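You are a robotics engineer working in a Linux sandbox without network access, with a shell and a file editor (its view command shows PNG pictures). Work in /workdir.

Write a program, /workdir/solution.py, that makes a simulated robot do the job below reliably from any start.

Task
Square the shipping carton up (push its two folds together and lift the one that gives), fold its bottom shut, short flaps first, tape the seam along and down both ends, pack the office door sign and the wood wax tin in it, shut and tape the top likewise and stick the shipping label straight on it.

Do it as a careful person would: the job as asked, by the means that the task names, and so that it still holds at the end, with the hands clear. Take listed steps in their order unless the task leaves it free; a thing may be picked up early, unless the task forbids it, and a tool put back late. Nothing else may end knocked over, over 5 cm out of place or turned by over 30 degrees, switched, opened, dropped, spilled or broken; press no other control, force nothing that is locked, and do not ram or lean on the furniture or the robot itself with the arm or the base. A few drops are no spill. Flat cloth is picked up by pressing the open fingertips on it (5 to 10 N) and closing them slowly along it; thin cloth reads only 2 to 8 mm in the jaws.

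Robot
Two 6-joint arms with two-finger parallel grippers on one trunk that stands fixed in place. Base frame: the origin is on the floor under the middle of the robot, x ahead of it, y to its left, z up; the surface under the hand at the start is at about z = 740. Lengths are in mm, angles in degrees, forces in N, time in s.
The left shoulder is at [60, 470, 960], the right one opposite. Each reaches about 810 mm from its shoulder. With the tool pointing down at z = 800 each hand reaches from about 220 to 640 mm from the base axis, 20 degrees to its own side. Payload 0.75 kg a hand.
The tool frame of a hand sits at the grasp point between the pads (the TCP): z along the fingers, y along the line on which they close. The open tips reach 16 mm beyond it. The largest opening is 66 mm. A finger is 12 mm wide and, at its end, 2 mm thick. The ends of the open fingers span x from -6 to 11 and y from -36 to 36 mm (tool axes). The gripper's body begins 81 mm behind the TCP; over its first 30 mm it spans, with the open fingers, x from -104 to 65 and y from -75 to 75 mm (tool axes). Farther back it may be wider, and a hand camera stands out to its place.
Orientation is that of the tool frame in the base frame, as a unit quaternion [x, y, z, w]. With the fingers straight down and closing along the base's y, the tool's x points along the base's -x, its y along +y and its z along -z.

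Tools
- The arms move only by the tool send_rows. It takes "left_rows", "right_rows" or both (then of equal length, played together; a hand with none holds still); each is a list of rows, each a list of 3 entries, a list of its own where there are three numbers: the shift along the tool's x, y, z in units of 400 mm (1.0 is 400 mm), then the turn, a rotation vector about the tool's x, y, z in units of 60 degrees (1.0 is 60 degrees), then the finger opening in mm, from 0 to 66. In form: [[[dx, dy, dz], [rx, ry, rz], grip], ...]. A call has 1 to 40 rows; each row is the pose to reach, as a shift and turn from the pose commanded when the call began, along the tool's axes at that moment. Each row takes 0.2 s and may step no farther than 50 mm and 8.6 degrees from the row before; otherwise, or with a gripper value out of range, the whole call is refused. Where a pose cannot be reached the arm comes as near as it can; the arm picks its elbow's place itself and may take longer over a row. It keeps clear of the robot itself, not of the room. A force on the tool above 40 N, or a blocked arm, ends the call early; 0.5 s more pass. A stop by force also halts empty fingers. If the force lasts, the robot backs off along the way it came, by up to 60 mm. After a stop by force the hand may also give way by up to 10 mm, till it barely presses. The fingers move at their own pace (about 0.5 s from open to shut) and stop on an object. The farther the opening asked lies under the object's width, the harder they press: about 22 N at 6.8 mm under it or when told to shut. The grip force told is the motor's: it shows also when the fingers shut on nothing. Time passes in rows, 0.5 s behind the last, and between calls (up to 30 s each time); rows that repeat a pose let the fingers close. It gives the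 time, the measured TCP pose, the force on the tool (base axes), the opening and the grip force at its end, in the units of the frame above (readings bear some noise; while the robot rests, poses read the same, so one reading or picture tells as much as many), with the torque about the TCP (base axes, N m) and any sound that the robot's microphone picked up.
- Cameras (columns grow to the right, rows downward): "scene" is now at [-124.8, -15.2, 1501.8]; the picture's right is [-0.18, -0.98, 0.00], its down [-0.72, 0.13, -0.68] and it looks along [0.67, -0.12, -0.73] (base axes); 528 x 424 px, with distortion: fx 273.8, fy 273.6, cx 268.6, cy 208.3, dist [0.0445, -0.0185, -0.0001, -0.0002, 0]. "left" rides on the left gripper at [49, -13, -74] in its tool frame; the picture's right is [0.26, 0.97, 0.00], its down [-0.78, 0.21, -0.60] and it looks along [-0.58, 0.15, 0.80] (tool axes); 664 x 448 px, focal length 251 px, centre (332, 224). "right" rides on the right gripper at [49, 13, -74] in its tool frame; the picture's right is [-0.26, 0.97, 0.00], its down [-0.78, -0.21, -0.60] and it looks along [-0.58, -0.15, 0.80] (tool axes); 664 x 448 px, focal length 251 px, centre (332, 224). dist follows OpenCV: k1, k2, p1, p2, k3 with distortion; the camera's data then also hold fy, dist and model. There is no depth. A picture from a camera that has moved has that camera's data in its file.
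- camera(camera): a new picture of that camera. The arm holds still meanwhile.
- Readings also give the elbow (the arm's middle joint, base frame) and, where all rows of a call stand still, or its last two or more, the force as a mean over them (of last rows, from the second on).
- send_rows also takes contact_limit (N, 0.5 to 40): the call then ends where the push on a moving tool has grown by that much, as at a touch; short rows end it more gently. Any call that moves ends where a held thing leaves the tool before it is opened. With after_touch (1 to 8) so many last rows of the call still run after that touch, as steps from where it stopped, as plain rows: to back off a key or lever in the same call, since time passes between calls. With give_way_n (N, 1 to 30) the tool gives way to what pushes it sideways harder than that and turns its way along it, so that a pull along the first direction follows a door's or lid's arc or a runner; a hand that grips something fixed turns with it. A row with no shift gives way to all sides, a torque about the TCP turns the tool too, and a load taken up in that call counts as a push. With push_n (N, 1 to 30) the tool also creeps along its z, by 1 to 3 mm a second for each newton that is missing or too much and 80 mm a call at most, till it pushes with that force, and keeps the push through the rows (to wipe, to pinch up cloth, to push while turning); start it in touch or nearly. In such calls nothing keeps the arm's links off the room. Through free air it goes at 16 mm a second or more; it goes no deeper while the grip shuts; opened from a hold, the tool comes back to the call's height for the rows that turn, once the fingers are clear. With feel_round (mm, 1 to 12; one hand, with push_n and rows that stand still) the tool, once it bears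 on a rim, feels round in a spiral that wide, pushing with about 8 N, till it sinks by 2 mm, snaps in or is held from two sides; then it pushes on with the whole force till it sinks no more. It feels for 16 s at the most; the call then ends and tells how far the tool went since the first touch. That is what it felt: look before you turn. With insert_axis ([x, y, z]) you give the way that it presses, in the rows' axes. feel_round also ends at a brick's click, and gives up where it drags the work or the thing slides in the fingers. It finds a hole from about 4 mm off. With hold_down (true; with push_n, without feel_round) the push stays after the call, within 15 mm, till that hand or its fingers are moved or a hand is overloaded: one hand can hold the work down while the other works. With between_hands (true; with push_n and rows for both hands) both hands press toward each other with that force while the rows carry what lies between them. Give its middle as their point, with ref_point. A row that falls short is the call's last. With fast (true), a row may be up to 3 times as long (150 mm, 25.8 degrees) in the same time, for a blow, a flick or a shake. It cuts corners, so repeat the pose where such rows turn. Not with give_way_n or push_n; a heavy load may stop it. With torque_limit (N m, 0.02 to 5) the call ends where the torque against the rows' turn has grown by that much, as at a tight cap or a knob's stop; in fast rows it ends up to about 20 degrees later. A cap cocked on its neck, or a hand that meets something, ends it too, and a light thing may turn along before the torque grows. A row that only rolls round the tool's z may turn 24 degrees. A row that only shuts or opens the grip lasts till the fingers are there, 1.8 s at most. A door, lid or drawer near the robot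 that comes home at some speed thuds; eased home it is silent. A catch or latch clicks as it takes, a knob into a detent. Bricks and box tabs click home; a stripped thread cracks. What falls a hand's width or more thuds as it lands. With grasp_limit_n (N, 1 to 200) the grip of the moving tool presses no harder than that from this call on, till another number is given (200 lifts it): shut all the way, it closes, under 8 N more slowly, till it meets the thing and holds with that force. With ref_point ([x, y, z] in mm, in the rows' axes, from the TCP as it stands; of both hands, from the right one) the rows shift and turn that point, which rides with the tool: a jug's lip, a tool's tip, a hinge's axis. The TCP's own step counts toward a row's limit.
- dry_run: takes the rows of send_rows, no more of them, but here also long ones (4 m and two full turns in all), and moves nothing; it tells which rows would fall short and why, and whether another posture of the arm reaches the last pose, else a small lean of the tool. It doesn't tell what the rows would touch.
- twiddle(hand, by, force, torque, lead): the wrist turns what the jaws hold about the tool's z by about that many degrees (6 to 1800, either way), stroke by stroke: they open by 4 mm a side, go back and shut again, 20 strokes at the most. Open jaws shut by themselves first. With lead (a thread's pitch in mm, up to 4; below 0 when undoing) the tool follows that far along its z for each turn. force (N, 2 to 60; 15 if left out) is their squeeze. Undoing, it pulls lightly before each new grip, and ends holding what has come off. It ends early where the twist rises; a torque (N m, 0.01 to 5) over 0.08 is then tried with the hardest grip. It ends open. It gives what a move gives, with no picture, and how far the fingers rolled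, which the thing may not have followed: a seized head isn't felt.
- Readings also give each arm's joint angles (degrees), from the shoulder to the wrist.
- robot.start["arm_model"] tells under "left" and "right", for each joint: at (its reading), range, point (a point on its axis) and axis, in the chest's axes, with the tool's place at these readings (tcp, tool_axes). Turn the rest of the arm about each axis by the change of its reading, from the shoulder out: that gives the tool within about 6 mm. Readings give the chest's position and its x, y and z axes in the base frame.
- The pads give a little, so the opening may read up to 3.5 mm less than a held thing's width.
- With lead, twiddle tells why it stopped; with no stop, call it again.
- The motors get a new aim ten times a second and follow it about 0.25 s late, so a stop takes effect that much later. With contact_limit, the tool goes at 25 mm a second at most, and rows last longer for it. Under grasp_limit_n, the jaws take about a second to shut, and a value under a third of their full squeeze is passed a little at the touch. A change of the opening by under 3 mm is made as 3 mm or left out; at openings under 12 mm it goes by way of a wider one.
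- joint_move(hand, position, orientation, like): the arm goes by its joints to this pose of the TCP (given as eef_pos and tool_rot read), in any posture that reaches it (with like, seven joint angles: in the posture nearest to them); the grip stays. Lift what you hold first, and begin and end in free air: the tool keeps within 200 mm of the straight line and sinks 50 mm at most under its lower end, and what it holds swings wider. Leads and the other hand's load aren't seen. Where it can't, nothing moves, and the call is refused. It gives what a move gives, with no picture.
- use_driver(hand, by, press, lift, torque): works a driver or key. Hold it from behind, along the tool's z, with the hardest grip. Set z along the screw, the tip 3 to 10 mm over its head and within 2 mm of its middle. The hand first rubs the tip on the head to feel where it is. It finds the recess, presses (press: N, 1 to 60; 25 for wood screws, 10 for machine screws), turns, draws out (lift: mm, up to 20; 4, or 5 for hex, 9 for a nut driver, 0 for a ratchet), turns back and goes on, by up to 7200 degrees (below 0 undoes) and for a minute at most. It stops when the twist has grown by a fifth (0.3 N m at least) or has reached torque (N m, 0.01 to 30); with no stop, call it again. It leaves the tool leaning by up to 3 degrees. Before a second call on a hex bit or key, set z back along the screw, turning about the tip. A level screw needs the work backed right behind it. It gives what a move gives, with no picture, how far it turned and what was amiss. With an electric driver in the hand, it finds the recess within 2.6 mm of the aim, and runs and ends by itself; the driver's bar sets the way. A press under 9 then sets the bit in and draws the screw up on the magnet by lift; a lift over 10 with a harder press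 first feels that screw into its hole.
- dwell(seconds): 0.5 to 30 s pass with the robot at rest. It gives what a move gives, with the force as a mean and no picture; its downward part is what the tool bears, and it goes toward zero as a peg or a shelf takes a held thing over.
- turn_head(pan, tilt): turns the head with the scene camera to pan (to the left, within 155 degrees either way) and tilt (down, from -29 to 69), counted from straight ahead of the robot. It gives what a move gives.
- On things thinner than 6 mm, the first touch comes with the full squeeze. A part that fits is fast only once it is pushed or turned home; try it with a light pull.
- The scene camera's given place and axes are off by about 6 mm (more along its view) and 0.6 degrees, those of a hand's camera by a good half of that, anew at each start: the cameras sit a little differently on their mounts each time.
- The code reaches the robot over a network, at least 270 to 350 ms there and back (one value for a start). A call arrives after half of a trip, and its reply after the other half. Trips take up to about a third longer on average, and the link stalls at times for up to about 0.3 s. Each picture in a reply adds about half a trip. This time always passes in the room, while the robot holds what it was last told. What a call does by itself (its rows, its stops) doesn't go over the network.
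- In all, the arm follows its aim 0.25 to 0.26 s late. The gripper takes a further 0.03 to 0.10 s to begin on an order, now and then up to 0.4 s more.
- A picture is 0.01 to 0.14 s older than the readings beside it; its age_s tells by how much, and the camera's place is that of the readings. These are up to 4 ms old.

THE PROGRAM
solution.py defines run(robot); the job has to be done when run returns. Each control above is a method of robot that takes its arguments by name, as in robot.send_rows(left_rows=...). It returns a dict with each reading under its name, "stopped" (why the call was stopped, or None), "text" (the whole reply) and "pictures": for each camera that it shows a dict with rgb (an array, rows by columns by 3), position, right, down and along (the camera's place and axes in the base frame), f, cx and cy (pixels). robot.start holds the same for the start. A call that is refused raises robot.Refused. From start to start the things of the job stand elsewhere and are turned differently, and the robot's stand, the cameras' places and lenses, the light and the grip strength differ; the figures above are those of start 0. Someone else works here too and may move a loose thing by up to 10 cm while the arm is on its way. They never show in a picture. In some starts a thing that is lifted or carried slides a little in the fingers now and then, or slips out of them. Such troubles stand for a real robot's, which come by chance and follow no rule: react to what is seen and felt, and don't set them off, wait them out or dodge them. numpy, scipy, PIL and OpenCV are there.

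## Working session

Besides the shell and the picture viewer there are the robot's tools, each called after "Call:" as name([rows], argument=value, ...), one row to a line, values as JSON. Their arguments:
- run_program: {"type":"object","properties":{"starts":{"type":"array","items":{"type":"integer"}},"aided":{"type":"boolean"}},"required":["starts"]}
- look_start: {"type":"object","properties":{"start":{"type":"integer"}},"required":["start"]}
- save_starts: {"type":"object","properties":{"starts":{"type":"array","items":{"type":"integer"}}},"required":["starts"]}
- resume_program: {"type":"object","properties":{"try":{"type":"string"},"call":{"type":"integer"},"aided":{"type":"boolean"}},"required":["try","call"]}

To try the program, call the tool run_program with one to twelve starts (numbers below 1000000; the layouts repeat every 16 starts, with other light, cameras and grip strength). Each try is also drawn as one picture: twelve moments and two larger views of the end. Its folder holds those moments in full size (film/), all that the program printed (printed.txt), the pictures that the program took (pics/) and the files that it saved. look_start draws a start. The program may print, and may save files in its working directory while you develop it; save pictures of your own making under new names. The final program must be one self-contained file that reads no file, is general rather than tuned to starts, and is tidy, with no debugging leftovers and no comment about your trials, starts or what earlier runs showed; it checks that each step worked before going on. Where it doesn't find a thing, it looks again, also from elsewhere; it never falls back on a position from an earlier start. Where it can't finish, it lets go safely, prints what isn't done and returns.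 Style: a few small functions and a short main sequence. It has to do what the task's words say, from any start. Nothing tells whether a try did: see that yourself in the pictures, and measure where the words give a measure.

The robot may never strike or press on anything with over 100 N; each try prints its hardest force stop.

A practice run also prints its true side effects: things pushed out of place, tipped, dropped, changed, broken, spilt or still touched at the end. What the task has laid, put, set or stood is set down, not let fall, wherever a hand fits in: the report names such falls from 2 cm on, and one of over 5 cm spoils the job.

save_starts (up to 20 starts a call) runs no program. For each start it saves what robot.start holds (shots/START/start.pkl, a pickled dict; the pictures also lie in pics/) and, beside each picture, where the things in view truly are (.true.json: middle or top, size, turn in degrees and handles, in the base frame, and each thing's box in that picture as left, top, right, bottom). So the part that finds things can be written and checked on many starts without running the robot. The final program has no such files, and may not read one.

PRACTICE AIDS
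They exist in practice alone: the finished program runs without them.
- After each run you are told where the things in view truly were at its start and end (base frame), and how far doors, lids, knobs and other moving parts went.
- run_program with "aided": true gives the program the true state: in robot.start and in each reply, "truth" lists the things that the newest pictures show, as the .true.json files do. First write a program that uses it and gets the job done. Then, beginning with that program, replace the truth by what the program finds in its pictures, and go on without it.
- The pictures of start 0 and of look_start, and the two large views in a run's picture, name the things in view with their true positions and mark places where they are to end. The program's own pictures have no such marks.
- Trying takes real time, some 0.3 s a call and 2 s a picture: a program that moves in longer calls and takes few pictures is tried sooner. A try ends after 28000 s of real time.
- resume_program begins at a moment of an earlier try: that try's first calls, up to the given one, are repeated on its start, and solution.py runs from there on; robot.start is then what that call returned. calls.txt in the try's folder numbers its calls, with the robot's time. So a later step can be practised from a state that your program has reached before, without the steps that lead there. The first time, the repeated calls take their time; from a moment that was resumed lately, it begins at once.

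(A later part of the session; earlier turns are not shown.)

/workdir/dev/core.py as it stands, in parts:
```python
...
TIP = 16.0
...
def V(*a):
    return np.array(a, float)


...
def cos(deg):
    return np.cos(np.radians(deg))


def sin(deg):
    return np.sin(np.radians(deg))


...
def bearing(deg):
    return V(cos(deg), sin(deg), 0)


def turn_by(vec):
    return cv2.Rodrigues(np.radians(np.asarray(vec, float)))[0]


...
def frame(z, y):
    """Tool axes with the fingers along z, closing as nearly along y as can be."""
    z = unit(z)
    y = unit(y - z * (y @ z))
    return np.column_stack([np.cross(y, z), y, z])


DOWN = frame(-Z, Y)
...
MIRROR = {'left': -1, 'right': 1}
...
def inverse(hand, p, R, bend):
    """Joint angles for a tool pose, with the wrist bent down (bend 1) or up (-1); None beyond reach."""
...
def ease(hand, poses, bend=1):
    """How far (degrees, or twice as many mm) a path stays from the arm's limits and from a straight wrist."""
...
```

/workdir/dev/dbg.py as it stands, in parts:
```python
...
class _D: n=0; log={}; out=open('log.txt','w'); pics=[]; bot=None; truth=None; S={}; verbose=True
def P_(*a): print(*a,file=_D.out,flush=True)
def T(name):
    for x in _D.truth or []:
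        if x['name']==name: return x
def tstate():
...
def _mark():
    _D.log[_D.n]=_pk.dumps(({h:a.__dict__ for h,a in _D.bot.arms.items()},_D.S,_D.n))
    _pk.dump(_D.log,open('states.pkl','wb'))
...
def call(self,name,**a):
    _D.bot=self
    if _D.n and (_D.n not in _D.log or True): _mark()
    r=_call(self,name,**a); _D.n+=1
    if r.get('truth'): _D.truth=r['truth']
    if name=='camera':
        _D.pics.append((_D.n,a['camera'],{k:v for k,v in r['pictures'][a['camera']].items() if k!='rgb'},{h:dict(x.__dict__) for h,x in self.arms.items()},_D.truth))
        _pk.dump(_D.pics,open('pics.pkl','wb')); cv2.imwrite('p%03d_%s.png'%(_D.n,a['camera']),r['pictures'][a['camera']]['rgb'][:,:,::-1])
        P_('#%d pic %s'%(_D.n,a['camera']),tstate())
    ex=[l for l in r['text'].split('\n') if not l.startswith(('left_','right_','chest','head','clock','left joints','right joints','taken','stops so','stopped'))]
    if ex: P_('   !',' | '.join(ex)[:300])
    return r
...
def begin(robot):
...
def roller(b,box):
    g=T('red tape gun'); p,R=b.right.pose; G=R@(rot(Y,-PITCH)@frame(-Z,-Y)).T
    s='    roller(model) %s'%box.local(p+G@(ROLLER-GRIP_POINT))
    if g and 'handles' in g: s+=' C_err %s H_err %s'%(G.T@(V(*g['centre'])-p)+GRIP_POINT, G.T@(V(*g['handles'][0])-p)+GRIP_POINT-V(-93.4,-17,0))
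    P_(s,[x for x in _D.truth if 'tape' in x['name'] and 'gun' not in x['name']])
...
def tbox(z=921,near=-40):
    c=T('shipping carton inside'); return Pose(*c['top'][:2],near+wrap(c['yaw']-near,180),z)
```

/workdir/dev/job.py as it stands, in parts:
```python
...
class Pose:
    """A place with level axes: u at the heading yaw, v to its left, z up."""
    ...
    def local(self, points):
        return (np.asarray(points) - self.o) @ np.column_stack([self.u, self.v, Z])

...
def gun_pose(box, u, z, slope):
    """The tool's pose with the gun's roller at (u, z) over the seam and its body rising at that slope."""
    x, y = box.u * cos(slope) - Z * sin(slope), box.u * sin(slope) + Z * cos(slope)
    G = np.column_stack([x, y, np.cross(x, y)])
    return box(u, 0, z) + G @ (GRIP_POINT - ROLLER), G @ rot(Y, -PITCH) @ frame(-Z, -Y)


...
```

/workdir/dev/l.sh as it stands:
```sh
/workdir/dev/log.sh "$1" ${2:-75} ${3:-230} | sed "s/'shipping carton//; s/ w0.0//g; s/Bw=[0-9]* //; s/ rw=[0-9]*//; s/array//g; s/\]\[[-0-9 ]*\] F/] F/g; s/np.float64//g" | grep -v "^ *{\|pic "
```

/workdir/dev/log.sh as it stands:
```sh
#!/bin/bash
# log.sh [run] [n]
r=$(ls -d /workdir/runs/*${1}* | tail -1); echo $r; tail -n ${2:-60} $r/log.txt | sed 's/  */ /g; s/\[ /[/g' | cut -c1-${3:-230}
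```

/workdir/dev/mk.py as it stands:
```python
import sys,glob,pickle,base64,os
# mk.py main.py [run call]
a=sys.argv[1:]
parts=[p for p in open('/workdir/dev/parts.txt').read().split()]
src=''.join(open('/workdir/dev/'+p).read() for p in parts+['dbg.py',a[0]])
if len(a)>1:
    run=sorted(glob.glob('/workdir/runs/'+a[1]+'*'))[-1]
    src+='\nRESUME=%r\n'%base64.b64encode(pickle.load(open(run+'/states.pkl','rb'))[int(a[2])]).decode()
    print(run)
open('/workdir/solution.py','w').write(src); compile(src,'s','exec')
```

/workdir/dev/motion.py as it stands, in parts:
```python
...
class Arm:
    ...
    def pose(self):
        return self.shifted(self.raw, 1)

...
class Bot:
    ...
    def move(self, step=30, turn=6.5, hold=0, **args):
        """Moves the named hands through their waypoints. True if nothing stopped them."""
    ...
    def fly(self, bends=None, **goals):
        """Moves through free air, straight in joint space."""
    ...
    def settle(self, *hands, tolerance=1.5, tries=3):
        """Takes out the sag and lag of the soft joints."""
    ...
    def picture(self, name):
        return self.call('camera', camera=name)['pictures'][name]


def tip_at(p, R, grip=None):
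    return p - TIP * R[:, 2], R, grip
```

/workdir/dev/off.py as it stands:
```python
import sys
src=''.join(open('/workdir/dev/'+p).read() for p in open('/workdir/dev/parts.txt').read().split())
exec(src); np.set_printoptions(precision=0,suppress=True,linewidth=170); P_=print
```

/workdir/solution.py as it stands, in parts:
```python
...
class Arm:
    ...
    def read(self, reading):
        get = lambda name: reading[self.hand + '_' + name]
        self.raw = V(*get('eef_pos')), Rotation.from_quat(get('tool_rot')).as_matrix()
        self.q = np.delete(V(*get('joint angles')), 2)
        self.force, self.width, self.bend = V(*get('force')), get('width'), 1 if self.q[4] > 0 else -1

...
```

View /tmp/m.png

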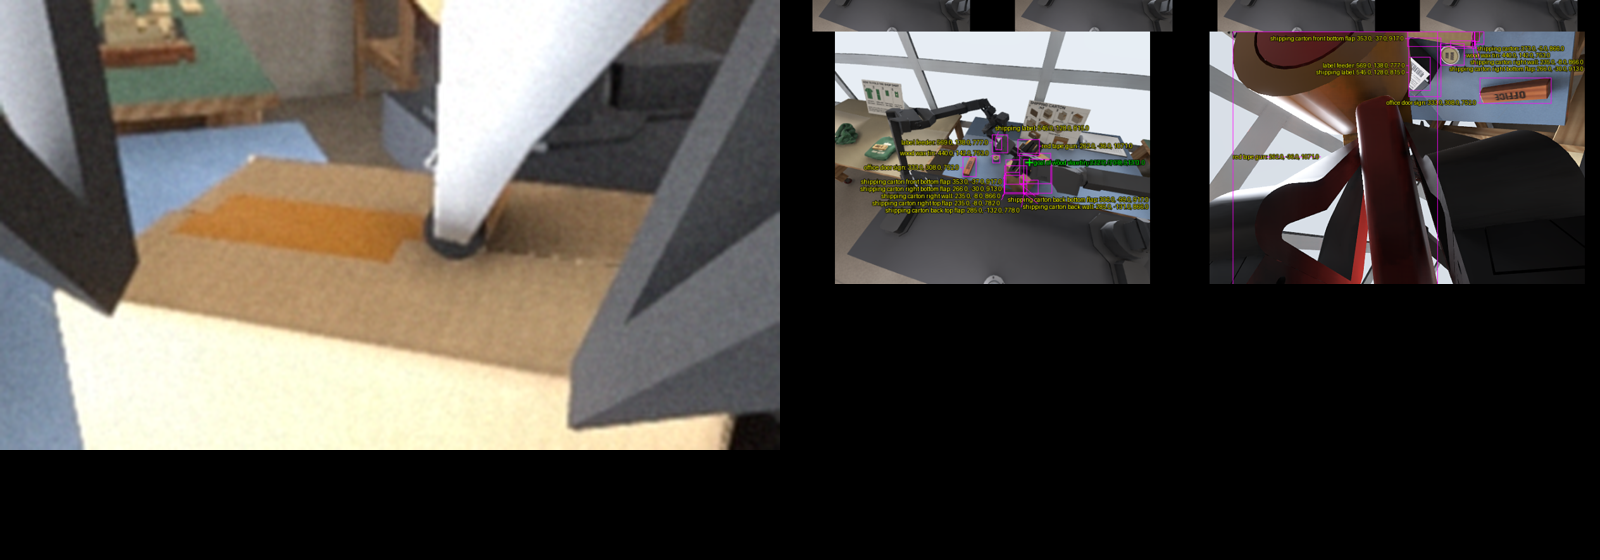

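```bash
cd /workdir; cat > dev/m2.py <<'EOF'
def run(robot):
    b=begin(robot); b.picture('scene'); box=tbox(); P_(box.o,box.yaw); L=b.left; R=b.right
    def at(u,z,s,v=0):
        p,Q=gun_pose(box,u,z,s); return p+box.v*v,Q
    opts=[frame(-Z*cos(l)+bearing(h)*sin(l),bearing(h+90)*f) for l in(35,45) for h in (-125,-110,-95) for f in (1,-1)]
    es=[ease('left',[tip_at(box(20,52,z),Q) for z in (0,60)]) for Q in opts]; P_(np.round(es)); Q=opts[int(np.argmax(es))]
    b.fly(left=tip_at(box(20,62,50),Q,0)); b.move(left=tip_at(box(20,52,14),Q)); b.settle('left',tolerance=3,tries=1)
    b.move(left=(None,),hold=10,push_n=10,hold_down=True,insert_axis=list(L.sent[1].T@-Z))
    P_('left tip',box.local(L.pose[0]+TIP*L.pose[1][:,2]))
    b.move(right=at(-100,0,35,-4),step=8,turn=3); roller(b,box)
    b.move(right=at(-122,0,30,-4),step=5,turn=3); roller(b,box)
    b.move(right=at(-114,-25,30,-4),step=5,turn=3); roller(b,box)
    b.move(right=at(-112,-60,30,-4),step=5,turn=3); roller(b,box); b.picture('scene')
    for s in (42,54,66,78):
        b.move(right=at(-112,-60,s,-4),step=8,turn=3); roller(b,box)
    b.picture('scene')
    b.move(right=at(-150,-60,70),step=8); roller(b,box); b.move(right=at(-160,60,70),step=15); b.picture('scene')
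    b.move(right=[at(-100,90,70),at(100,90,90),at(160,50,110),at(150,-45,110)]); b.picture('scene'); b.settle('right'); roller(b,box)
    b.move(right=at(104,-45,110),step=6,hold=3); roller(b,box)
    b.move(right=at(104,0,110,2),step=5); roller(b,box)
    b.move(right=at(106,16,100,2),step=5); roller(b,box)
    b.move(right=at(90,10,80,-5),step=5,turn=3); roller(b,box); b.picture('scene')
EOF
python3 dev/mk.py m2.py 037 200
```

```text
Traceback (most recent call last):
  File "/workdir/dev/mk.py", line 8, in <module>
    src+='\nRESUME=%r\n'%base64.b64encode(pickle.load(open(run+'/states.pkl','rb'))[int(a[2])]).decode()
                                          ~~~~~~~~~~~~~~~~~~~~~~~~~~~~~~~~~~~~~~~~~^^^^^^^^^^^
KeyError: 200
```

Call:
resume_program(try="037_start9", call=200, aided=true)

```text
start 9: the program crashed; ended at 437 s after 19 calls; force stops 0; side effects: order gun is still touched; picture: runs/038_start9/film.png
truly, at the start (base frame, mm): shipping carton middle [415.0, -100.0, 742.0], turned -73.0 degrees; office door sign middle [335.0, 72.0, 752.0], turned 10.0 degrees; shipping carton inside top [373.0, -113.0, 818.0], turned -73.0 degrees; wood wax tin middle [390.0, 204.0, 753.0], turned 66.0 degrees; shipping label middle [545.0, 128.0, 815.0], turned -69.0 degrees; shipping carton left bottom flap middle [324.0, -92.0, 748.0], turned to 0.0 degrees (shut 90.0, open 0.0); shipping carton front bottom flap middle [330.0, -126.0, 742.0], turned to 0.0 degrees (shut 90.0, open 0.0); shipping carton left wall middle [405.0, -67.0, 748.0], turned to 2.0 degrees (shut 90.0, open 0.0); shipping carton back bottom flap middle [374.0, -270.0, 751.0], turned to 0.0 degrees (shut 90.0, open 0.0); shipping carton back wall middle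 [459.0, -244.0, 751.0], turned to 178.0 degrees (shut 90.0, open 0.0); shipping carton left top flap middle [486.0, -42.0, 748.0], turned to 0.0 degrees (shut 90.0, open 0.0); shipping carton front top flap middle [500.0, -74.0, 742.0], turned to 0.0 degrees (shut 90.0, open 0.0); shipping carton back top flap middle [544.0, -218.0, 751.0], turned to 0.0 degrees (shut 90.0, open 0.0); label feeder middle [569.0, 138.0, 777.0], turned -69.0 degrees; red tape gun middle [476.0, -457.0, 769.0], turned 11.0 degrees
truly, at the end (base frame, mm): shipping carton middle [412.0, -140.0, 866.0], turned 100.0 degrees; office door sign middle [333.0, 308.0, 752.0], turned 0.0 degrees; shipping carton inside top [336.0, -153.0, 911.0], turned 100.0 degrees; wood wax tin middle [440.0, 142.0, 753.0], turned 62.0 degrees; shipping label middle [545.0, 128.0, 815.0], turned -69.0 degrees; red tape gun middle [55.0, 53.0, 912.0], turned -63.0 degrees; shipping carton right wall middle [317.0, -39.0, 866.0], turned to 87.4 degrees (shut 90.0, open 0.0); shipping carton right bottom flap middle [322.0, -77.0, 913.0], turned to 90.0 degrees (shut 90.0, open 0.0); shipping carton right top flap middle [317.0, -39.0, 782.0], turned to -0.0 degrees (shut 90.0, open 0.0); shipping carton back wall middle [259.0, -159.0, 866.0], turned to 92.6 degrees (shut 90.0, open 0.0); shipping carton back top flap middle [258.0, -159.0, 778.0], turned to -2.3 degrees (shut 90.0, open 0.0); shipping carton back bottom flap middle [297.0, -153.0, 917.0], turned to 90.3 degrees (shut 90.0, open 0.0); label feeder middle [569.0, 138.0, 777.0], turned -69.0 degrees; shipping carton front bottom flap middle [374.0, -146.0, 917.0], turned to 90.1 degrees (shut 90.0, open 0.0); shipping carton left bottom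 flap middle [349.0, -222.0, 910.0], turned to 94.6 degrees (shut 90.0, open 0.0)
truly, parts that move: shipping carton left bottom flap turns from 90 (shut) to 0 (open) degrees: 0 at the start, 0 to 94.8 on the way, 94.6 at the end; shipping carton front bottom flap turns from 90 (shut) to 0 (open) degrees: 0 at the start, 0 to 90.3 on the way, 90.1 at the end; shipping carton left wall turns from 90 (shut) to 0 (open) degrees: 2 at the start, 2 to 2 on the way, 2 at the end; shipping carton back bottom flap turns from 90 (shut) to 0 (open) degrees: 0 at the start, 0 to 90.3 on the way, 90.3 at the end; shipping carton back wall turns from 90 (shut) to 0 (open) degrees: 178 at the start, 91.7 to 178 on the way, 92.6 at the end; shipping carton left top flap turns from 90 (shut) to 0 (open) degrees: 0 at the start, 0 to 0 on the way, 0 at the end; shipping carton front top flap turns from 90 (shut) to 0 (open) degrees: 0 at the start, -0.5 to 1.1 on the way, 1.1 at the end; shipping carton back top flap turns from 90 (shut) to 0 (open) degrees: 0 at the start, -2.3 to 2.8 on the way, -2.3 at the end
Traceback (most recent call last):
  File "solution.py", line 642, in run
    b.move(right=at(-40,0,50,-8),step=8,turn=3); roller(b,box); b.picture('left')
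    ~~~~~~^^^^^^^^^^^^^^^^^^^^^^^^^^^^^^^^^^^^^
  File "solution.py", line 227, in move
    if not self.play({h: d[:n] for h, d in dense.items()}, args):
           ~~~~~~~~~^^^^^^^^^^^^^^^^^^^^^^^^^^^^^^^^^^^^^^^^^^^^
  File "solution.py", line 569, in play
    r=_play(self,dense,options); _mark()
  File "solution.py", line 245, in play
    arm.adopt(arm.raw)
    ~~~~~~~~~^^^^^^^^^
  File "solution.py", line 163, in adopt
    self.aim = self.shifted((sent[0] - self.trim[:3], turn_by(-self.trim[3:]) @ sent[1]), 1)
               ~~~~~~~~~~~~^^^^^^^^^^^^^^^^^^^^^^^^^^^^^^^^^^^^^^^^^^^^^^^^^^^^^^^^^^^^^^^^^
  File "solution.py", line 149, in shifted
    raise Trouble('the %s hand cannot reach %s' % (self.hand, pose[0].round()))
<run_path>.Trouble: the right hand cannot reach [ -1. 125. 893.]
```

```bash
cd /workdir; ZM=.36 CX=330 CY=-50 CZ=920 python3 dev/show.py - 1: 3 0.75; dev/l.sh 038 | sed 's/ G\[.*//; s/ H_err.*//'
```

```text
/workdir/runs/038_start9 5
/workdir/runs/038_start9
[332. -70. 921.] -32.0
#183 402s R[238 0 1100] e[-305 196 59] F[-1 -4 -3] w22.0 Bbf=90 C[373, -5, 866] y148 t90
#184 403s R[248 -7 1103] e[-295 189 62] F[1 6 6] w22.0 Bbf=90 C[373, -5, 866] y148 t90
#185 404s R[258 -18 1107] e[-284 178 66] F[2 5 5] w22.0 Bbf=90 C[373, -5, 866] y148 t90
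#186 405s R[268 -28 1111] e[-275 167 70] F[1 4 2] w22.0 Bbf=90 C[373, -5, 866] y148 t90
 roller(model) [-56.3 -54.8 8.6] C_err [-0.6 5.8 4.6]
 ! heard: snap
#187 408s R[242 -21 1083] e[-262 150 42] F[0 0 0] w22.0 Bbf=90 Btf=-2 C[374, -145, 893] y100 t101
 roller(model) [-82.7 -61.3 -19.3] C_err [-7.7 6. 16.5]
#188 411s R[222 9 1102] e[-283 179 16] F[-1 -5 -6] w22.0 Bbf=90 Btf=-2 C[412, -140, 866] y100 t90
 roller(model) [-116.3 -48.8 0.2] C_err [-8.4 6.4 16.9]
#189 414s R[189 37 1101] e[-292 192 -15] F[0 -7 -7] w22.0 Bbf=90 Btf=-2 C[412, -140, 866] y100 t90
 roller(model) [-126.7 -43.7 5.7] C_err [-7.4 7.2 16.2]
#190 418s R[132 60 1046] e[-277 178 -76] F[1 -6 -6] w22.0 Bbf=90 Btf=-2 C[412, -140, 866] y100 t90
 roller(model) [-126.9 -50.4 -19.8] C_err [-6.1 7.2 17.4]
#192 422s R[84 73 976] e[-252 149 -132] F[2 -6 -5] w22.0 Bbf=90 Btf=-2 C[412, -140, 866] y100 t90
 roller(model) [-149.3 -59.4 -68.3] C_err [-6.4 7.1 17. ]
#195 426s L[316 193 1078] e[26 85 105] F[3 -2 1] w66.1 Bbf=90 Btf=-2 C[412, -140, 866] y100 t90
#197 431s L[279 249 1026] e[-92 132 35] F[3 -1 1] w66.1 Bbf=90 Btf=-2 C[412, -140, 866] y100 t90
#198 433s L[282 273 1019] e[-105 158 9] F[3 0 0] w66.1 Bbf=90 Btf=-2 C[412, -140, 866] y100 t90
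 ! right hand out of reach, approached as far as the arm can: row 14 (row 14: joint 2 at its end (1 is at the shoulder); short by 5.0 mm and 1.0 degrees)
```

View /tmp/m.png

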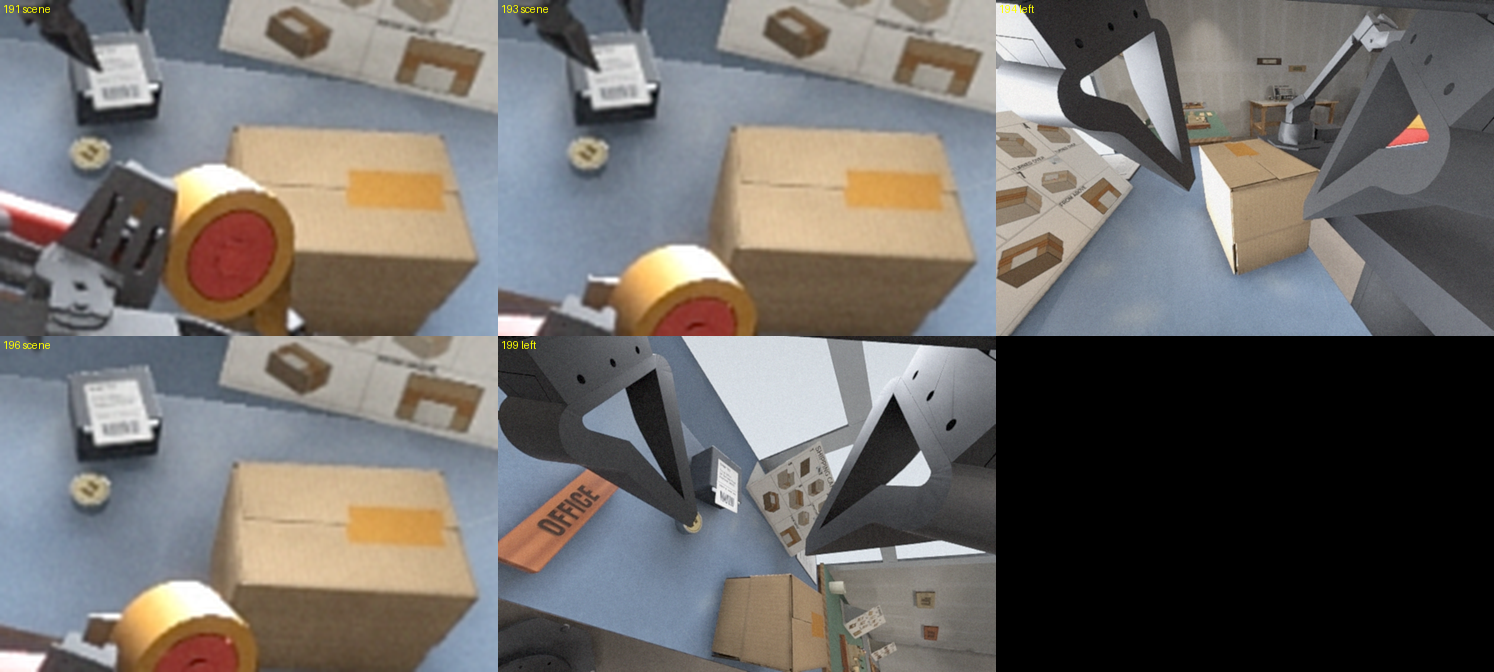

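```bash
cd /workdir; python3 - <<'EOF'
s=open('dev/dbg.py').read()
s=s.replace("        P_('#%d pic %s'%(_D.n,a['camera']),tstate())\n","        P_('#%d pic %s'%(_D.n,a['camera']),tstate()); _mark()\n")
open('dev/dbg.py','w').write(s)
s=open('dev/mk.py').read()
s=s.replace("a=sys.argv[1:]\n","a=sys.argv[1:]\nopen('/workdir/solution.py','w').write('def run(robot): raise SystemExit(\"build failed\")')\n")
open('dev/mk.py','w').write(s)
EOF
python3 dev/mk.py m2.py 037 199
```

```text
/workdir/runs/037_start9
```

Call:
resume_program(try="037_start9", call=199, aided=true)

```text
start 9: the program ran to its end; ended at 454 s after 28 calls; force stops 0; side effects: order box front bottom is still touched; order gun is still touched; picture: runs/039_start9/film.png
truly, at the start (base frame, mm): shipping carton middle [415.0, -100.0, 742.0], turned -73.0 degrees; office door sign middle [335.0, 72.0, 752.0], turned 10.0 degrees; shipping carton inside top [373.0, -113.0, 818.0], turned -73.0 degrees; wood wax tin middle [390.0, 204.0, 753.0], turned 66.0 degrees; shipping label middle [545.0, 128.0, 815.0], turned -69.0 degrees; shipping carton left bottom flap middle [324.0, -92.0, 748.0], turned to 0.0 degrees (shut 90.0, open 0.0); shipping carton front bottom flap middle [330.0, -126.0, 742.0], turned to 0.0 degrees (shut 90.0, open 0.0); shipping carton left wall middle [405.0, -67.0, 748.0], turned to 2.0 degrees (shut 90.0, open 0.0); shipping carton back bottom flap middle [374.0, -270.0, 751.0], turned to 0.0 degrees (shut 90.0, open 0.0); shipping carton back wall middle [459.0, -244.0, 751.0], turned to 178.0 degrees (shut 90.0, open 0.0); shipping carton left top flap middle [486.0, -42.0, 748.0], turned to 0.0 degrees (shut 90.0, open 0.0);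 shipping carton front top flap middle [500.0, -74.0, 742.0], turned to 0.0 degrees (shut 90.0, open 0.0); shipping carton back top flap middle [544.0, -218.0, 751.0], turned to 0.0 degrees (shut 90.0, open 0.0); label feeder middle [569.0, 138.0, 777.0], turned -69.0 degrees; red tape gun middle [476.0, -457.0, 769.0], turned 11.0 degrees
truly, at the end (base frame, mm): shipping carton middle [375.0, -2.0, 866.0], turned 148.0 degrees; office door sign middle [333.0, 308.0, 752.0], turned 0.0 degrees; shipping carton inside top [334.0, -67.0, 911.0], turned 148.0 degrees; wood wax tin middle [440.0, 142.0, 753.0], turned 62.0 degrees; shipping label middle [545.0, 128.0, 815.0], turned -69.0 degrees; shipping carton front bottom flap middle [354.0, -35.0, 917.0], turned to 90.4 degrees (shut 90.0, open 0.0); red tape gun middle [426.0, -147.0, 1085.0], turned -65.0 degrees; shipping carton back bottom flap middle [307.0, -96.0, 917.0], turned to 90.2 degrees (shut 90.0, open 0.0); shipping carton right bottom flap middle [268.0, -27.0, 913.0], turned to 90.8 degrees (shut 90.0, open 0.0); shipping carton back wall middle [287.0, -129.0, 866.0], turned to 92.6 degrees (shut 90.0, open 0.0); shipping carton right wall middle [237.0, -6.0, 866.0], turned to 87.4 degrees (shut 90.0, open 0.0); shipping carton back top flap middle [286.0, -130.0, 778.0], turned to -3.0 degrees (shut 90.0, open 0.0); shipping carton right top flap middle [237.0, -5.0, 781.0], turned to -0.0 degrees (shut 90.0, open 0.0); label feeder middle [569.0, 138.0, 777.0], turned -69.0 degrees; leaflet middle [781.0, -224.0, 873.0], turned -97.0 degrees
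truly, parts that move: shipping carton left bottom flap turns from 90 (shut) to 0 (open) degrees: 0 at the start, 0 to 94.8 on the way, 94.8 at the end; shipping carton front bottom flap turns from 90 (shut) to 0 (open) degrees: 0 at the start, 0 to 90.4 on the way, 90.4 at the end; shipping carton left wall turns from 90 (shut) to 0 (open) degrees: 2 at the start, 2 to 2 on the way, 2 at the end; shipping carton back bottom flap turns from 90 (shut) to 0 (open) degrees: 0 at the start, 0 to 90.5 on the way, 90.2 at the end; shipping carton back wall turns from 90 (shut) to 0 (open) degrees: 178 at the start, 91.7 to 178 on the way, 92.6 at the end; shipping carton left top flap turns from 90 (shut) to 0 (open) degrees: 0 at the start, 0 to 0 on the way, 0 at the end; shipping carton front top flap turns from 90 (shut) to 0 (open) degrees: 0 at the start, 0 to 0 on the way, 0 at the end; shipping carton back top flap turns from 90 (shut) to 0 (open) degrees: 0 at the start, -3.7 to 2.8 on the way, -3 at the end
```

```bash
cd /workdir; ZM=.36 CX=330 CY=-50 CZ=920 python3 dev/show.py - 1: 3 0.75; dev/l.sh 039 | sed 's/ G\[.*//; s/ H_err.*//'
```

```text
/workdir/runs/039_start9 5
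/workdir/runs/039_start9
[332. -70. 921.] -32.0
[4. 4. 18. 18. 30. 30. 10. 10. 28. 28. 37. 37.]
#201 402s L[383 -11 970] e[1 5 -12] F[-3 4 0] Bbf=90 C[373, -5, 866] y148 t90
#202 403s L[381 -22 941] e[3 3 -6] F[0 -1 2] Bbf=90 C[373, -5, 866] y148 t90
#203 404s L[376 -22 938] e[-1 3 -8] F[-2 2 -1] Bbf=90 C[373, -5, 866] y148 t90
#204 407s L[379 -29 927] e[1 -4 -19] F[0 0 9] Bbf=90 C[373, -5, 866] y148 t90
left tip [23.5 49.1 -5.1]
#205 411s R[138 53 1058] e[5 -2 2] F[1 -6 -4] w22.0 Bbf=90 C[373, -5, 866] y148 t90
 roller(model) [-93.1 -4.5 4.1] C_err [1.2 7.8 4.2]
 ! heard: snap
#206 413s R[111 72 1045] e[6 -1 2] F[2 -5 -5] w22.0 Bbf=90 C[373, -5, 866] y148 t90
 roller(model) [-114.7 -2.4 4.1] C_err [2. 8.1 4.5]
 ! heard: rip
#207 415s R[115 71 1031] e[2 3 12] F[-1 3 4] w22.4 Bbf=90 C[373, -5, 866] y148 t90
 roller(model) [-107.8 2.3 -5.6] C_err [-0.4 10. 3.7]
 ! heard: rip
#208 418s R[117 71 1011] e[3 3 27] F[-1 4 9] w25.5 Bbf=90 C[373, -5, 866] y148 t90
 roller(model) [-103. 8.3 -22.5] C_err [-3.8 15.1 4.2]
#210 420s R[139 56 1031] e[0 4 20] F[-2 5 9] w28.1 Bbf=90 C[373, -5, 866] y148 t90
 roller(model) [-101.2 7.4 -29.4] C_err [-6.1 18.1 4.1]
#211 422s R[169 39 1062] e[2 5 29] F[-2 2 14] w28.9 Bbf=90 Btf=-1 C[374, -4, 866] y148 t90
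 roller(model) [-99.5 13.3 -23.3] C_err [-6.3 18.1 4.4]
#212 424s R[202 20 1087] e[3 5 41] F[-3 3 19] w29.3 Bbf=90 Btf=-4 C[375, -2, 866] y148 t90
 roller(model) [-99.1 19.7 -14.6] C_err [-7. 18.6 4.7]
#213 426s R[240 -2 1106] e[7 5 55] F[-2 1 27] w29.3 Bbf=90 Btf=-4 C[375, -2, 866] y148 t90
 roller(model) [-96.5 28. -3.6] C_err [-8.1 17.9 5.9]
#215 429s R[200 28 1091] e[20 -3 42] F[2 -3 18] w29.6 Bbf=90 Btf=-3 C[375, -2, 866] y148 t90
 roller(model) [-115.1 24.3 -14.3] C_err [-8.2 19.4 5.2]
 ! heard: snap
#216 431s R[177 38 1170] e[5 1 1] F[1 -6 -7] w22.0 Bbf=90 Btf=-3 C[375, -2, 866] y148 t90
#218 437s R[551 -200 1027] e[9 -4 -14] F[7 2 -4] w22.0 Bbf=90 Btf=-3 C[375, -2, 866] y148 t90
#220 438s R[543 -194 1038] e[0 2 -3] F[6 2 -3] w22.0 Bbf=90 Btf=-3 C[375, -2, 866] y148 t90
#221 440s R[541 -194 1040] e[-2 2 -1] F[7 2 -3] w22.0 Bbf=90 Btf=-3 C[375, -2, 866] y148 t90
#222 441s R[540 -195 1040] e[-3 1 -1] F[0 1 -6] w22.0 Bbf=90 Btf=-3 C[375, -2, 866] y148 t90
 roller(model) [146.1 -1.3 -45.6] C_err [1.8 0.2 12.9]
#223 444s R[513 -183 1045] e[10 -12 4] F[8 0 -3] w22.0 Bbf=90 Btf=-3 C[375, -2, 866] y148 t90
 roller(model) [122.1 -1.8 -42.9] C_err [1.5 1.4 12.9]
#224 446s R[511 -179 1090] e[6 -9 5] F[1 -2 -5] w22.0 Bbf=90 Btf=-3 C[375, -2, 866] y148 t90
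 roller(model) [116.7 -0.4 3. ] C_err [1.1 0.8 12.6]
#225 449s R[485 -155 1117] e[4 0 1] F[6 2 -5] w22.0 Bbf=90 Btf=-3 C[375, -2, 866] y148 t90
 roller(model) [110.6 2.8 16.7] C_err [1.4 1.9 12.5]
#226 453s R[412 -115 1129] e[3 2 7] F[4 3 -2] w22.0 Bbf=90 Btf=-3 C[375, -2, 866] y148 t90
 roller(model) [94. -1.5 17.3] C_err [2.4 3. 14.2]
```

View /tmp/m.png

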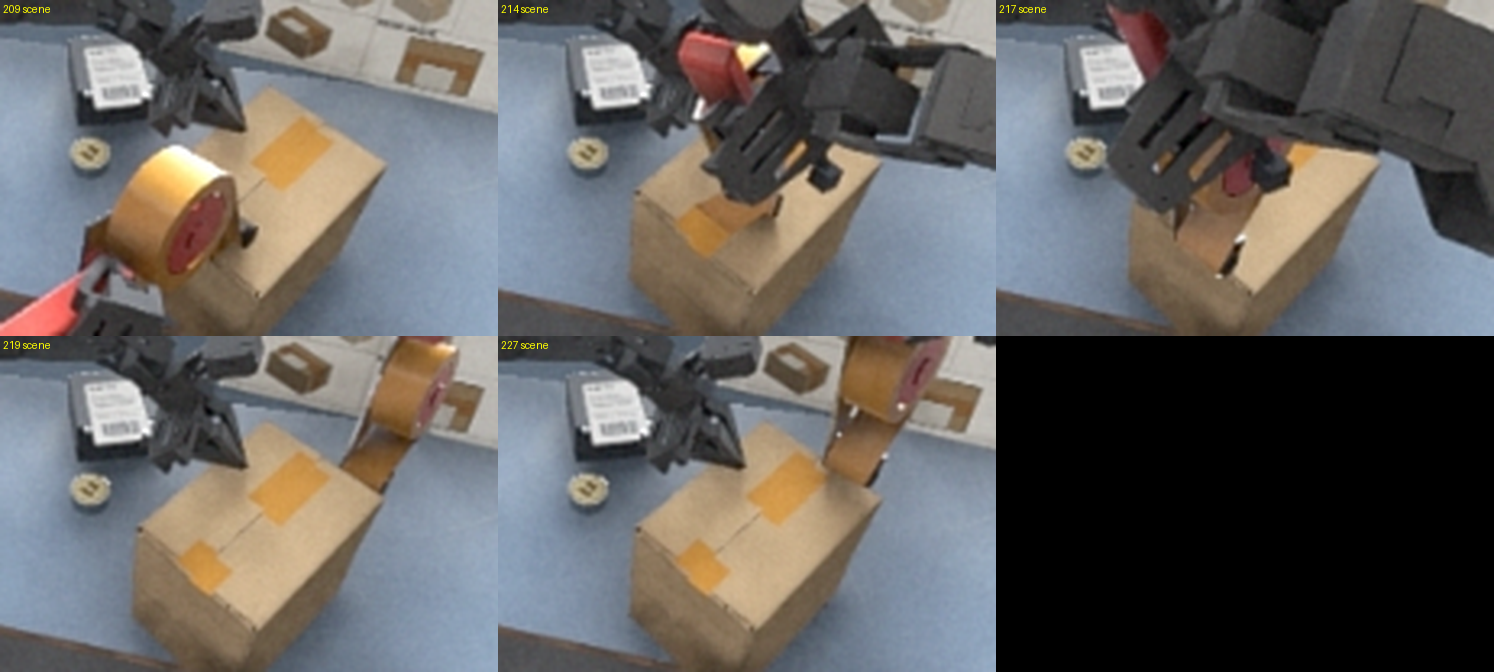

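```bash
cd /workdir; cat > /tmp/t.py <<'EOF'
exec(open('/workdir/dev/off.py').read())
for c in ((332,-70,-32),(380,-120,-32),(400,-150,-45),(400,-150,-60),(380,-200,-20),(430,-230,-30)):
  box=Pose(*c,921)
  print(c,'far',[round(ease('right',[gun_pose(box,u,z,s) for u,z in((150,-45),(110,-45),(110,15))])) for s in (100,110,120,135,150)],'top',[round(ease('right',[gun_pose(box,u,0,s) for u in(110,0,-110)])) for s in (45,60,75)],'near',[round(ease('right',[gun_pose(box,u,z,s) for u,z in((-150,-55),(-110,-55),(-120,15))])) for s in (45,30,15,0,-15,-30,-45)])
EOF
python3 /tmp/t.py
cat > dev/m2.py <<'EOF'
def run(robot):
    b=begin(robot); b.picture('scene'); box=tbox(); P_(box.o,box.yaw); L=b.left; R=b.right
    at=lambda *a:gun_pose(box,*a)
    def heard(): return 'rip' in b.reply['text']
    b.move(right=[at(-30,70,55),at(100,80,90),at(160,50,100)])
    for s in (100,118,135):
        b.move(right=at(155,-45,s)); b.settle('right',tolerance=2.5,tries=2); roller(b,box)
        b.move(right=at(104,-45,s),step=6,hold=2); h=heard(); roller(b,box)
        b.move(right=at(104,0,s),step=5); h|=heard(); roller(b,box)
        if h: break
    b.move(right=[at(160,0,s),at(160,70,100),at(0,90,60),at(-160,50,35)]); b.picture('scene')
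    for s in (35,15,0):
        b.move(right=at(-155,-15,s)); b.settle('right',tolerance=2.5,tries=2); roller(b,box)
        b.move(right=at(-108,-15,s),step=6,hold=2); h=heard(); roller(b,box)
        b.move(right=at(-108,-65,s),step=5); h|=heard(); roller(b,box)
        b.move(right=at(-155,-65,s),step=8)
        if h: break
    b.move(right=[at(-155,70,35),at(0,100,60),at(150,100,90)]); b.picture('scene')
EOF
python3 dev/mk.py m2.py 039 204
```

```text
(332, -70, -32) far [39, 31, 24, 10, -2] top [37, 40, 42] near [31, 22, 9, -8, -6, -9, -10]
(380, -120, -32) far [28, 18, 6, -11, -25] top [37, 34, 41] near [47, 36, 23, 11, -2, -14, -24]
(400, -150, -45) far [45, 38, 31, 17, 5] top [41, 40, 41] near [35, 25, 11, -5, -3, -6, -7]
(400, -150, -60) far [38, 44, 50, 44, 32] top [4, 20, 38] near [-2, -20, -34, -44, -49, -50, -46]
(380, -200, -20) far [17, -2, -19, -41, -57] top [17, 29, 41] near [43, 43, 37, 28, 16, 1, -13]
(430, -230, -30) far [13, -5, -21, -43, -59] top [19, 28, 41] near [48, 48, 38, 29, 14, 0, -13]
/workdir/runs/039_start9
```

```bash
cd /workdir; sed -i 's/for s in (35,15,0)/for s in (35,20,8)/' dev/m2.py; python3 dev/mk.py m2.py 039 204
```

```text
/workdir/runs/039_start9
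```

Call:
resume_program(try="039_start9", call=204, aided=true)

```text
start 9: the program ran to its end; ended at 473 s after 30 calls; force stops 0; side effects: order box front bottom is still touched; order gun is still touched; picture: runs/040_start9/film.png
truly, at the start (base frame, mm): shipping carton middle [415.0, -100.0, 742.0], turned -73.0 degrees; office door sign middle [335.0, 72.0, 752.0], turned 10.0 degrees; shipping carton inside top [373.0, -113.0, 818.0], turned -73.0 degrees; wood wax tin middle [390.0, 204.0, 753.0], turned 66.0 degrees; shipping label middle [545.0, 128.0, 815.0], turned -69.0 degrees; shipping carton left bottom flap middle [324.0, -92.0, 748.0], turned to 0.0 degrees (shut 90.0, open 0.0); shipping carton front bottom flap middle [330.0, -126.0, 742.0], turned to 0.0 degrees (shut 90.0, open 0.0); shipping carton left wall middle [405.0, -67.0, 748.0], turned to 2.0 degrees (shut 90.0, open 0.0); shipping carton back bottom flap middle [374.0, -270.0, 751.0], turned to 0.0 degrees (shut 90.0, open 0.0); shipping carton back wall middle [459.0, -244.0, 751.0], turned to 178.0 degrees (shut 90.0, open 0.0); shipping carton left top flap middle [486.0, -42.0, 748.0], turned to 0.0 degrees (shut 90.0, open 0.0); shipping carton front top flap middle [500.0, -74.0, 742.0], turned to 0.0 degrees (shut 90.0, open 0.0); shipping carton back top flap middle [544.0, -218.0, 751.0], turned to 0.0 degrees (shut 90.0, open 0.0); label feeder middle [569.0, 138.0, 777.0], turned -69.0 degrees; red tape gun middle [476.0, -457.0, 769.0], turned 11.0 degrees
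truly, at the end (base frame, mm): shipping carton middle [371.0, -10.0, 866.0], turned 151.0 degrees; office door sign middle [333.0, 308.0, 752.0], turned 0.0 degrees; shipping carton inside top [334.0, -78.0, 911.0], turned 151.0 degrees; wood wax tin middle [440.0, 142.0, 753.0], turned 62.0 degrees; shipping label middle [545.0, 128.0, 815.0], turned -69.0 degrees; shipping carton front bottom flap middle [352.0, -44.0, 917.0], turned to 90.2 degrees (shut 90.0, open 0.0); red tape gun middle [504.0, -180.0, 1160.0], turned 151.0 degrees; shipping carton back bottom flap middle [310.0, -108.0, 917.0], turned to 89.7 degrees (shut 90.0, open 0.0); shipping carton right bottom flap middle [266.0, -42.0, 913.0], turned to 89.9 degrees (shut 90.0, open 0.0); shipping carton back wall middle [291.0, -142.0, 866.0], turned to 92.6 degrees (shut 90.0, open 0.0); shipping carton front top flap middle [371.0, -10.0, 778.0], turned to 0.0 degrees (shut 90.0, open 0.0); shipping carton right wall middle [233.0, -22.0, 866.0], turned to 87.4 degrees (shut 90.0, open 0.0); shipping carton back top flap middle [291.0, -143.0, 778.0], turned to -1.4 degrees (shut 90.0, open 0.0); shipping carton right top flap middle [233.0, -22.0, 782.0], turned to -0.0 degrees (shut 90.0, open 0.0); label feeder middle [569.0, 138.0, 777.0], turned -69.0 degrees; leaflet middle [781.0, -224.0, 873.0], turned -97.0 degrees
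truly, parts that move: shipping carton left bottom flap turns from 90 (shut) to 0 (open) degrees: 0 at the start, 0 to 0 on the way, 0 at the end; shipping carton front bottom flap turns from 90 (shut) to 0 (open) degrees: 0 at the start, 0 to 90.2 on the way, 90.2 at the end; shipping carton left wall turns from 90 (shut) to 0 (open) degrees: 2 at the start, 2 to 2 on the way, 2 at the end; shipping carton back bottom flap turns from 90 (shut) to 0 (open) degrees: 0 at the start, 0 to 90.3 on the way, 89.7 at the end; shipping carton back wall turns from 90 (shut) to 0 (open) degrees: 178 at the start, 92.6 to 178 on the way, 92.6 at the end; shipping carton left top flap turns from 90 (shut) to 0 (open) degrees: 0 at the start, 0 to 0 on the way, 0 at the end; shipping carton front top flap turns from 90 (shut) to 0 (open) degrees: 0 at the start, -0.5 to 0 on the way, 0 at the end; shipping carton back top flap turns from 90 (shut) to 0 (open) degrees: 0 at the start, -1.4 to 0 on the way, -1.4 at the end
```

```bash
cd /workdir; ZM=.36 CX=330 CY=-50 CZ=920 python3 dev/show.py - 1: 3 0.75; dev/l.sh 040 | sed 's/ G\[.*//; s/ H_err.*//; s/ Bbf=90//; s/ t90//' | awk '/^ roller/{printf "%s\n",$0;next}{printf "\n%s",$0}' | grep -v '^$'
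```

```text
/workdir/runs/040_start9 2
/workdir/runs/040_start9
[332. -70. 921.] -32.0
 ! heard: snap
#206 412s R[532 -187 1149] e[6 -2 -1] F[-6 -3 -7] w22.0 C[373, -5, 866] y148
#207 413s R[529 -185 1043] e[8 -2 -11] F[7 2 -3] w22.0 C[373, -5, 866] y148
#208 414s R[522 -183 1054] e[1 0 -1] F[6 4 -3] w22.0 C[373, -5, 866] y148 roller(model) [155.4 0.4 -46.1] C_err [0.4 -0.1 2. ]
#209 417s R[487 -165 1058] e[9 -9 3] F[9 -1 -4] w22.0 C[373, -5, 866] y148 roller(model) [121.6 -1.7 -43.9] C_err [0.5 1.2 2.3]
#210 420s R[485 -164 1100] e[7 -8 0] F[1 -2 -5] w22.0 C[373, -5, 866] y148 roller(model) [118.4 -3.5 -1.5] C_err [-0.4 1.5 2.2]
 ! heard: rip
#211 422s R[561 -209 1034] e[-5 1 8] F[-6 -1 -6] w22.0 Btf=-1 C[374, -5, 866] y148
 ! heard: snap
#212 423s R[565 -208 1026] e[-1 2 0] F[-6 -1 -5] w22.0 Btf=-1 C[374, -5, 866] y148
#213 424s R[566 -210 1026] e[0 0 0] F[-6 -2 -6] w22.0 Btf=-1 C[374, -5, 866] y148 roller(model) [155.3 -0.2 -44.9] C_err [0.1 0.9 0.7]
#214 427s R[534 -195 1016] e[12 -12 -9] F[9 1 -3] w22.0 Btf=-1 C[374, -5, 866] y148 roller(model) [120.8 -2.7 -54.8] C_err [-0.6 0.8 1.3]
#215 430s R[535 -194 1057] e[12 -11 -13] F[1 -1 -7] w22.0 Btf=-1 C[373, -5, 866] y148 roller(model) [120.1 -3.3 -13.5] C_err [-0.5 0.6 1.4]
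#216 432s R[599 -233 983] e[0 -2 -2] F[-7 -1 -5] w22.0 Btf=-1 C[374, -5, 866] y148
#217 432s R[600 -232 986] e[1 -1 1] F[-8 -1 -5] w22.0 Btf=-1 C[374, -5, 866] y148 roller(model) [156.6 -0. -44.6] C_err [-0.4 1.9 0.3]
#218 436s R[566 -217 975] e[11 -13 -10] F[12 -2 -6] w22.0 Btf=-1 C[373, -4, 866] y147 roller(model) [119.7 -1.8 -54.6] C_err [-0.8 1.2 0.6]
 ! heard: rip
#219 438s R[567 -216 1014] e[12 -12 -16] F[3 -1 -6] w22.0 Btf=-1 C[373, -4, 866] y147 roller(model) [118.5 -2. -13.8] C_err [-0.6 1.2 0.6]
 ! heard: snap
#220 444s R[106 80 1117] e[-1 4 1] F[1 -7 -6] w22.0 Btf=-1 C[373, -4, 866] y147
#221 445s R[86 95 1107] e[1 5 1] F[1 -9 -7] w22.0 Btf=-1 C[373, -4, 866] y147
#223 447s R[87 92 1029] e[-2 5 -12] F[-3 8 -4] w22.0 Btf=-1 C[373, -4, 866] y147
#224 448s R[89 88 1040] e[0 1 -1] F[-2 8 -4] w22.0 Btf=-1 C[373, -4, 866] y147 roller(model) [-154. 0.9 -14.6] C_err [1.3 8.4 4.7]
#225 451s R[116 66 1042] e[-13 3 1] F[-4 8 -4] w22.4 Btf=-1 C[371, -9, 866] y150 roller(model) [-122.6 -1.3 -15.6] C_err [3.5 6.4 4.6]
#226 454s R[118 61 1008] e[-11 -2 17] F[-3 2 -2] w22.4 Btf=-1 C[371, -9, 866] y150 roller(model) [-121. -2.4 -53. ] C_err [2.5 5.1 4.7]
#227 456s R[95 83 1003] e[6 -4 12] F[3 -6 -6] w22.4 Btf=-1 C[371, -9, 866] y150
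#228 457s R[69 101 1012] e[5 -3 10] F[3 -7 -4] w22.4 Btf=-1 C[371, -9, 866] y150
#229 459s R[65 104 1003] e[2 0 1] F[3 -7 -5] w22.4 Btf=-1 C[371, -9, 866] y150 roller(model) [-153.4 0.2 -13.3] C_err [4. 5.4 4.8]
 ! heard: rip
#230 462s R[88 82 993] e[-15 3 -9] F[-5 9 -5] w22.4 Btf=-1 C[371, -10, 866] y151 roller(model) [-121.4 -2.2 -22. ] C_err [3.9 5.1 4.7]
#231 464s R[90 80 961] e[-13 1 9] F[-3 1 -2] w22.4 Btf=-1 C[371, -10, 866] y151 roller(model) [-120.2 -1.2 -57.1] C_err [3.5 5. 4.4]
#232 467s R[66 102 956] e[2 -2 4] F[3 -7 -3] w22.4 Btf=-1 C[371, -10, 866] y151
 ! heard: snap
#233 472s R[494 -166 1213] e[4 -3 5] F[-4 -4 -8] w22.0 Btf=-1 C[371, -10, 866] y151
```

View /tmp/m.png

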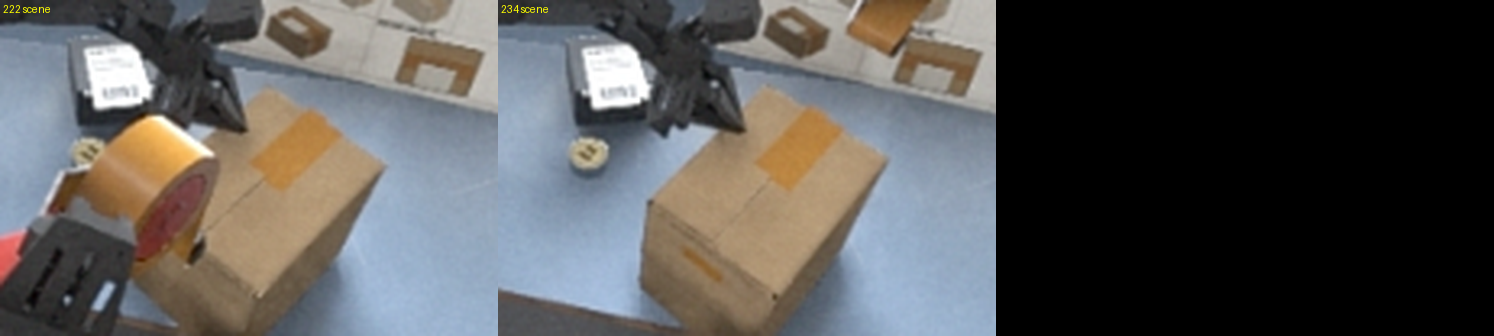

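```bash
cd /workdir; cat > dev/fr.py <<'EOF'
exec(open('/workdir/dev/off.py').read())
import pickle,glob
np.set_printoptions(precision=2)
def load(run):
    S=pickle.load(open(glob.glob('/workdir/runs/%s*/states.pkl'%run)[0],'rb'))
    return [(n,pickle.loads(S[n])[0]) for n in sorted(S)]
def table(run,h,a=0,b=999):
    last=None
    for n,arms in load(run):
        A=arms[h]; qc=inverse(h,*A['sent'],A['bend']); q=inverse(h,*A['raw'],A['bend'])
        if qc is None or q is None: continue
        if last is not None and np.abs(qc-last[0]).max()>.01 and a<=n<=b: print(n,'dq',(q-last[1]).round(0),'err',(qc-q),'F',A['force'].round(0))
        last=qc,q
if __name__=='__main__':
    table(sys.argv[1],sys.argv[2],*map(int,sys.argv[3:]))
EOF
python3 dev/fr.py 022 left 0 37 | head -32; python3 dev/fr.py 040 right | head -14
```

```text
206 dq [-68.   9. -32.  83.   7. -62.] err [ 0.02 -0.3  -2.52  0.89  0.6  -0.19] F [-6. -3. -7.]
207 dq [  0.  -2.  24.   4. -17. -11.] err [ 0.22 -2.6  -0.6   0.85 -0.28 -0.68] F [ 7.  2. -3.]
208 dq [ 0. -2.  1.  1. -1. -1.] err [ 0.37 -2.5  -0.69  0.42 -0.18  0.05] F [ 6.  4. -3.]
209 dq [ 5. -6.  8. -2. -5.  3.] err [ 1.59 -2.19 -0.6   0.88  0.2   1.  ] F [ 9. -1. -4.]
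210 dq [ 0. -0. -8. -3.  8.  5.] err [ 1.27 -1.89 -1.3   1.12  0.02  0.76] F [ 1. -2. -5.]
211 dq [-13.  19. -14.  18.  13.  -8.] err [-0.13 -0.88 -1.4   1.23  0.12 -0.37] F [-6. -1. -6.]
212 dq [-0.  2. -1.  0.  0. -0.] err [-0.32 -0.97 -1.35  1.07  0.04 -0.11] F [-6. -1. -5.]
213 dq [-0.  0. -0.  0.  0.  0.] err [-0.27 -0.99 -1.32  0.92 -0.06  0.24] F [-6. -2. -6.]
214 dq [ 3. -7. 13.  0. -7. -1.] err [ 1.2  -2.48 -0.6   1.28  0.35  0.14] F [ 9.  1. -3.]
215 dq [ 0. -0. -8. -2.  6.  6.] err [ 1.13 -2.57 -1.15  1.14  0.13  0.9 ] F [ 1. -1. -7.]
216 dq [ -8.  24. -23.  11.  14.   2.] err [-0.17 -0.37 -2.43  1.75  0.64  0.86] F [-7. -1. -5.]
217 dq [-0.  1. -1.  1.  1.  1.] err [-0.03 -0.76 -1.7   1.5   0.26  0.76] F [-8. -1. -5.]
218 dq [  2. -10.  20.   0.  -8.  -6.] err [ 1.37 -2.64 -0.37  1.62  0.59  0.21] F [12. -2. -6.]
219 dq [ 0. -1. -6. -0.  4.  6.] err [ 1.33 -2.99 -0.99  1.41  0.31  0.78] F [ 3. -1. -6.]Traceback (most recent call last):
  File "/workdir/dev/fr.py", line 15, in <module>
    table(sys.argv[1],sys.argv[2],*map(int,sys.argv[3:]))
    ~~~~~^^^^^^^^^^^^^^^^^^^^^^^^^^^^^^^^^^^^^^^^^^^^^^^^
  File "/workdir/dev/fr.py", line 10, in table
    A=arms[h]; qc=inverse(h,*A['sent'],A['bend']); q=inverse(h,*A['raw'],A['bend'])
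                                       ~^^^^^^^^
KeyError: 'bend'
```

```bash
cd /workdir; cat > dev/m3.py <<'EOF'
def run(robot):
    b=begin(robot); rng=np.random.default_rng(1); data=[]
    for k in range(26):
        g={}
        for h,s in MIRROR.items():
            while 1:
                p=V(rng.uniform(200,520),-s*rng.uniform(130,520),rng.uniform(900,1080))
                R=turn_by(rng.uniform(-1,1,3)*V(40,40,80))@DOWN
                if k%3==2: p=b.arms[h].aim[0]+rng.uniform(-25,25,3); R=turn_by(rng.uniform(-4,4,3))@b.arms[h].aim[1]
                if ease(h,[(p,R)])>15: break
            g[h]=(p,R)
        pre={h:a.q.copy() for h,a in b.arms.items()}
        try: b.fly(**g)
        except Trouble as e: P_(e); continue
        for w in (0,1):
            if w: b.call('dwell',seconds=1)
            data.append((w,{h:(pre[h],inverse(h,*a.sent,1),inverse(h,*a.raw,1),a.force,V(*b.reply[h+'_ft_torque'])) for h,a in b.arms.items()}))
    _pk.dump(data,open('fr.pkl','wb'))
EOF
python3 dev/mk.py m3.py
```

```text
(no output)
```

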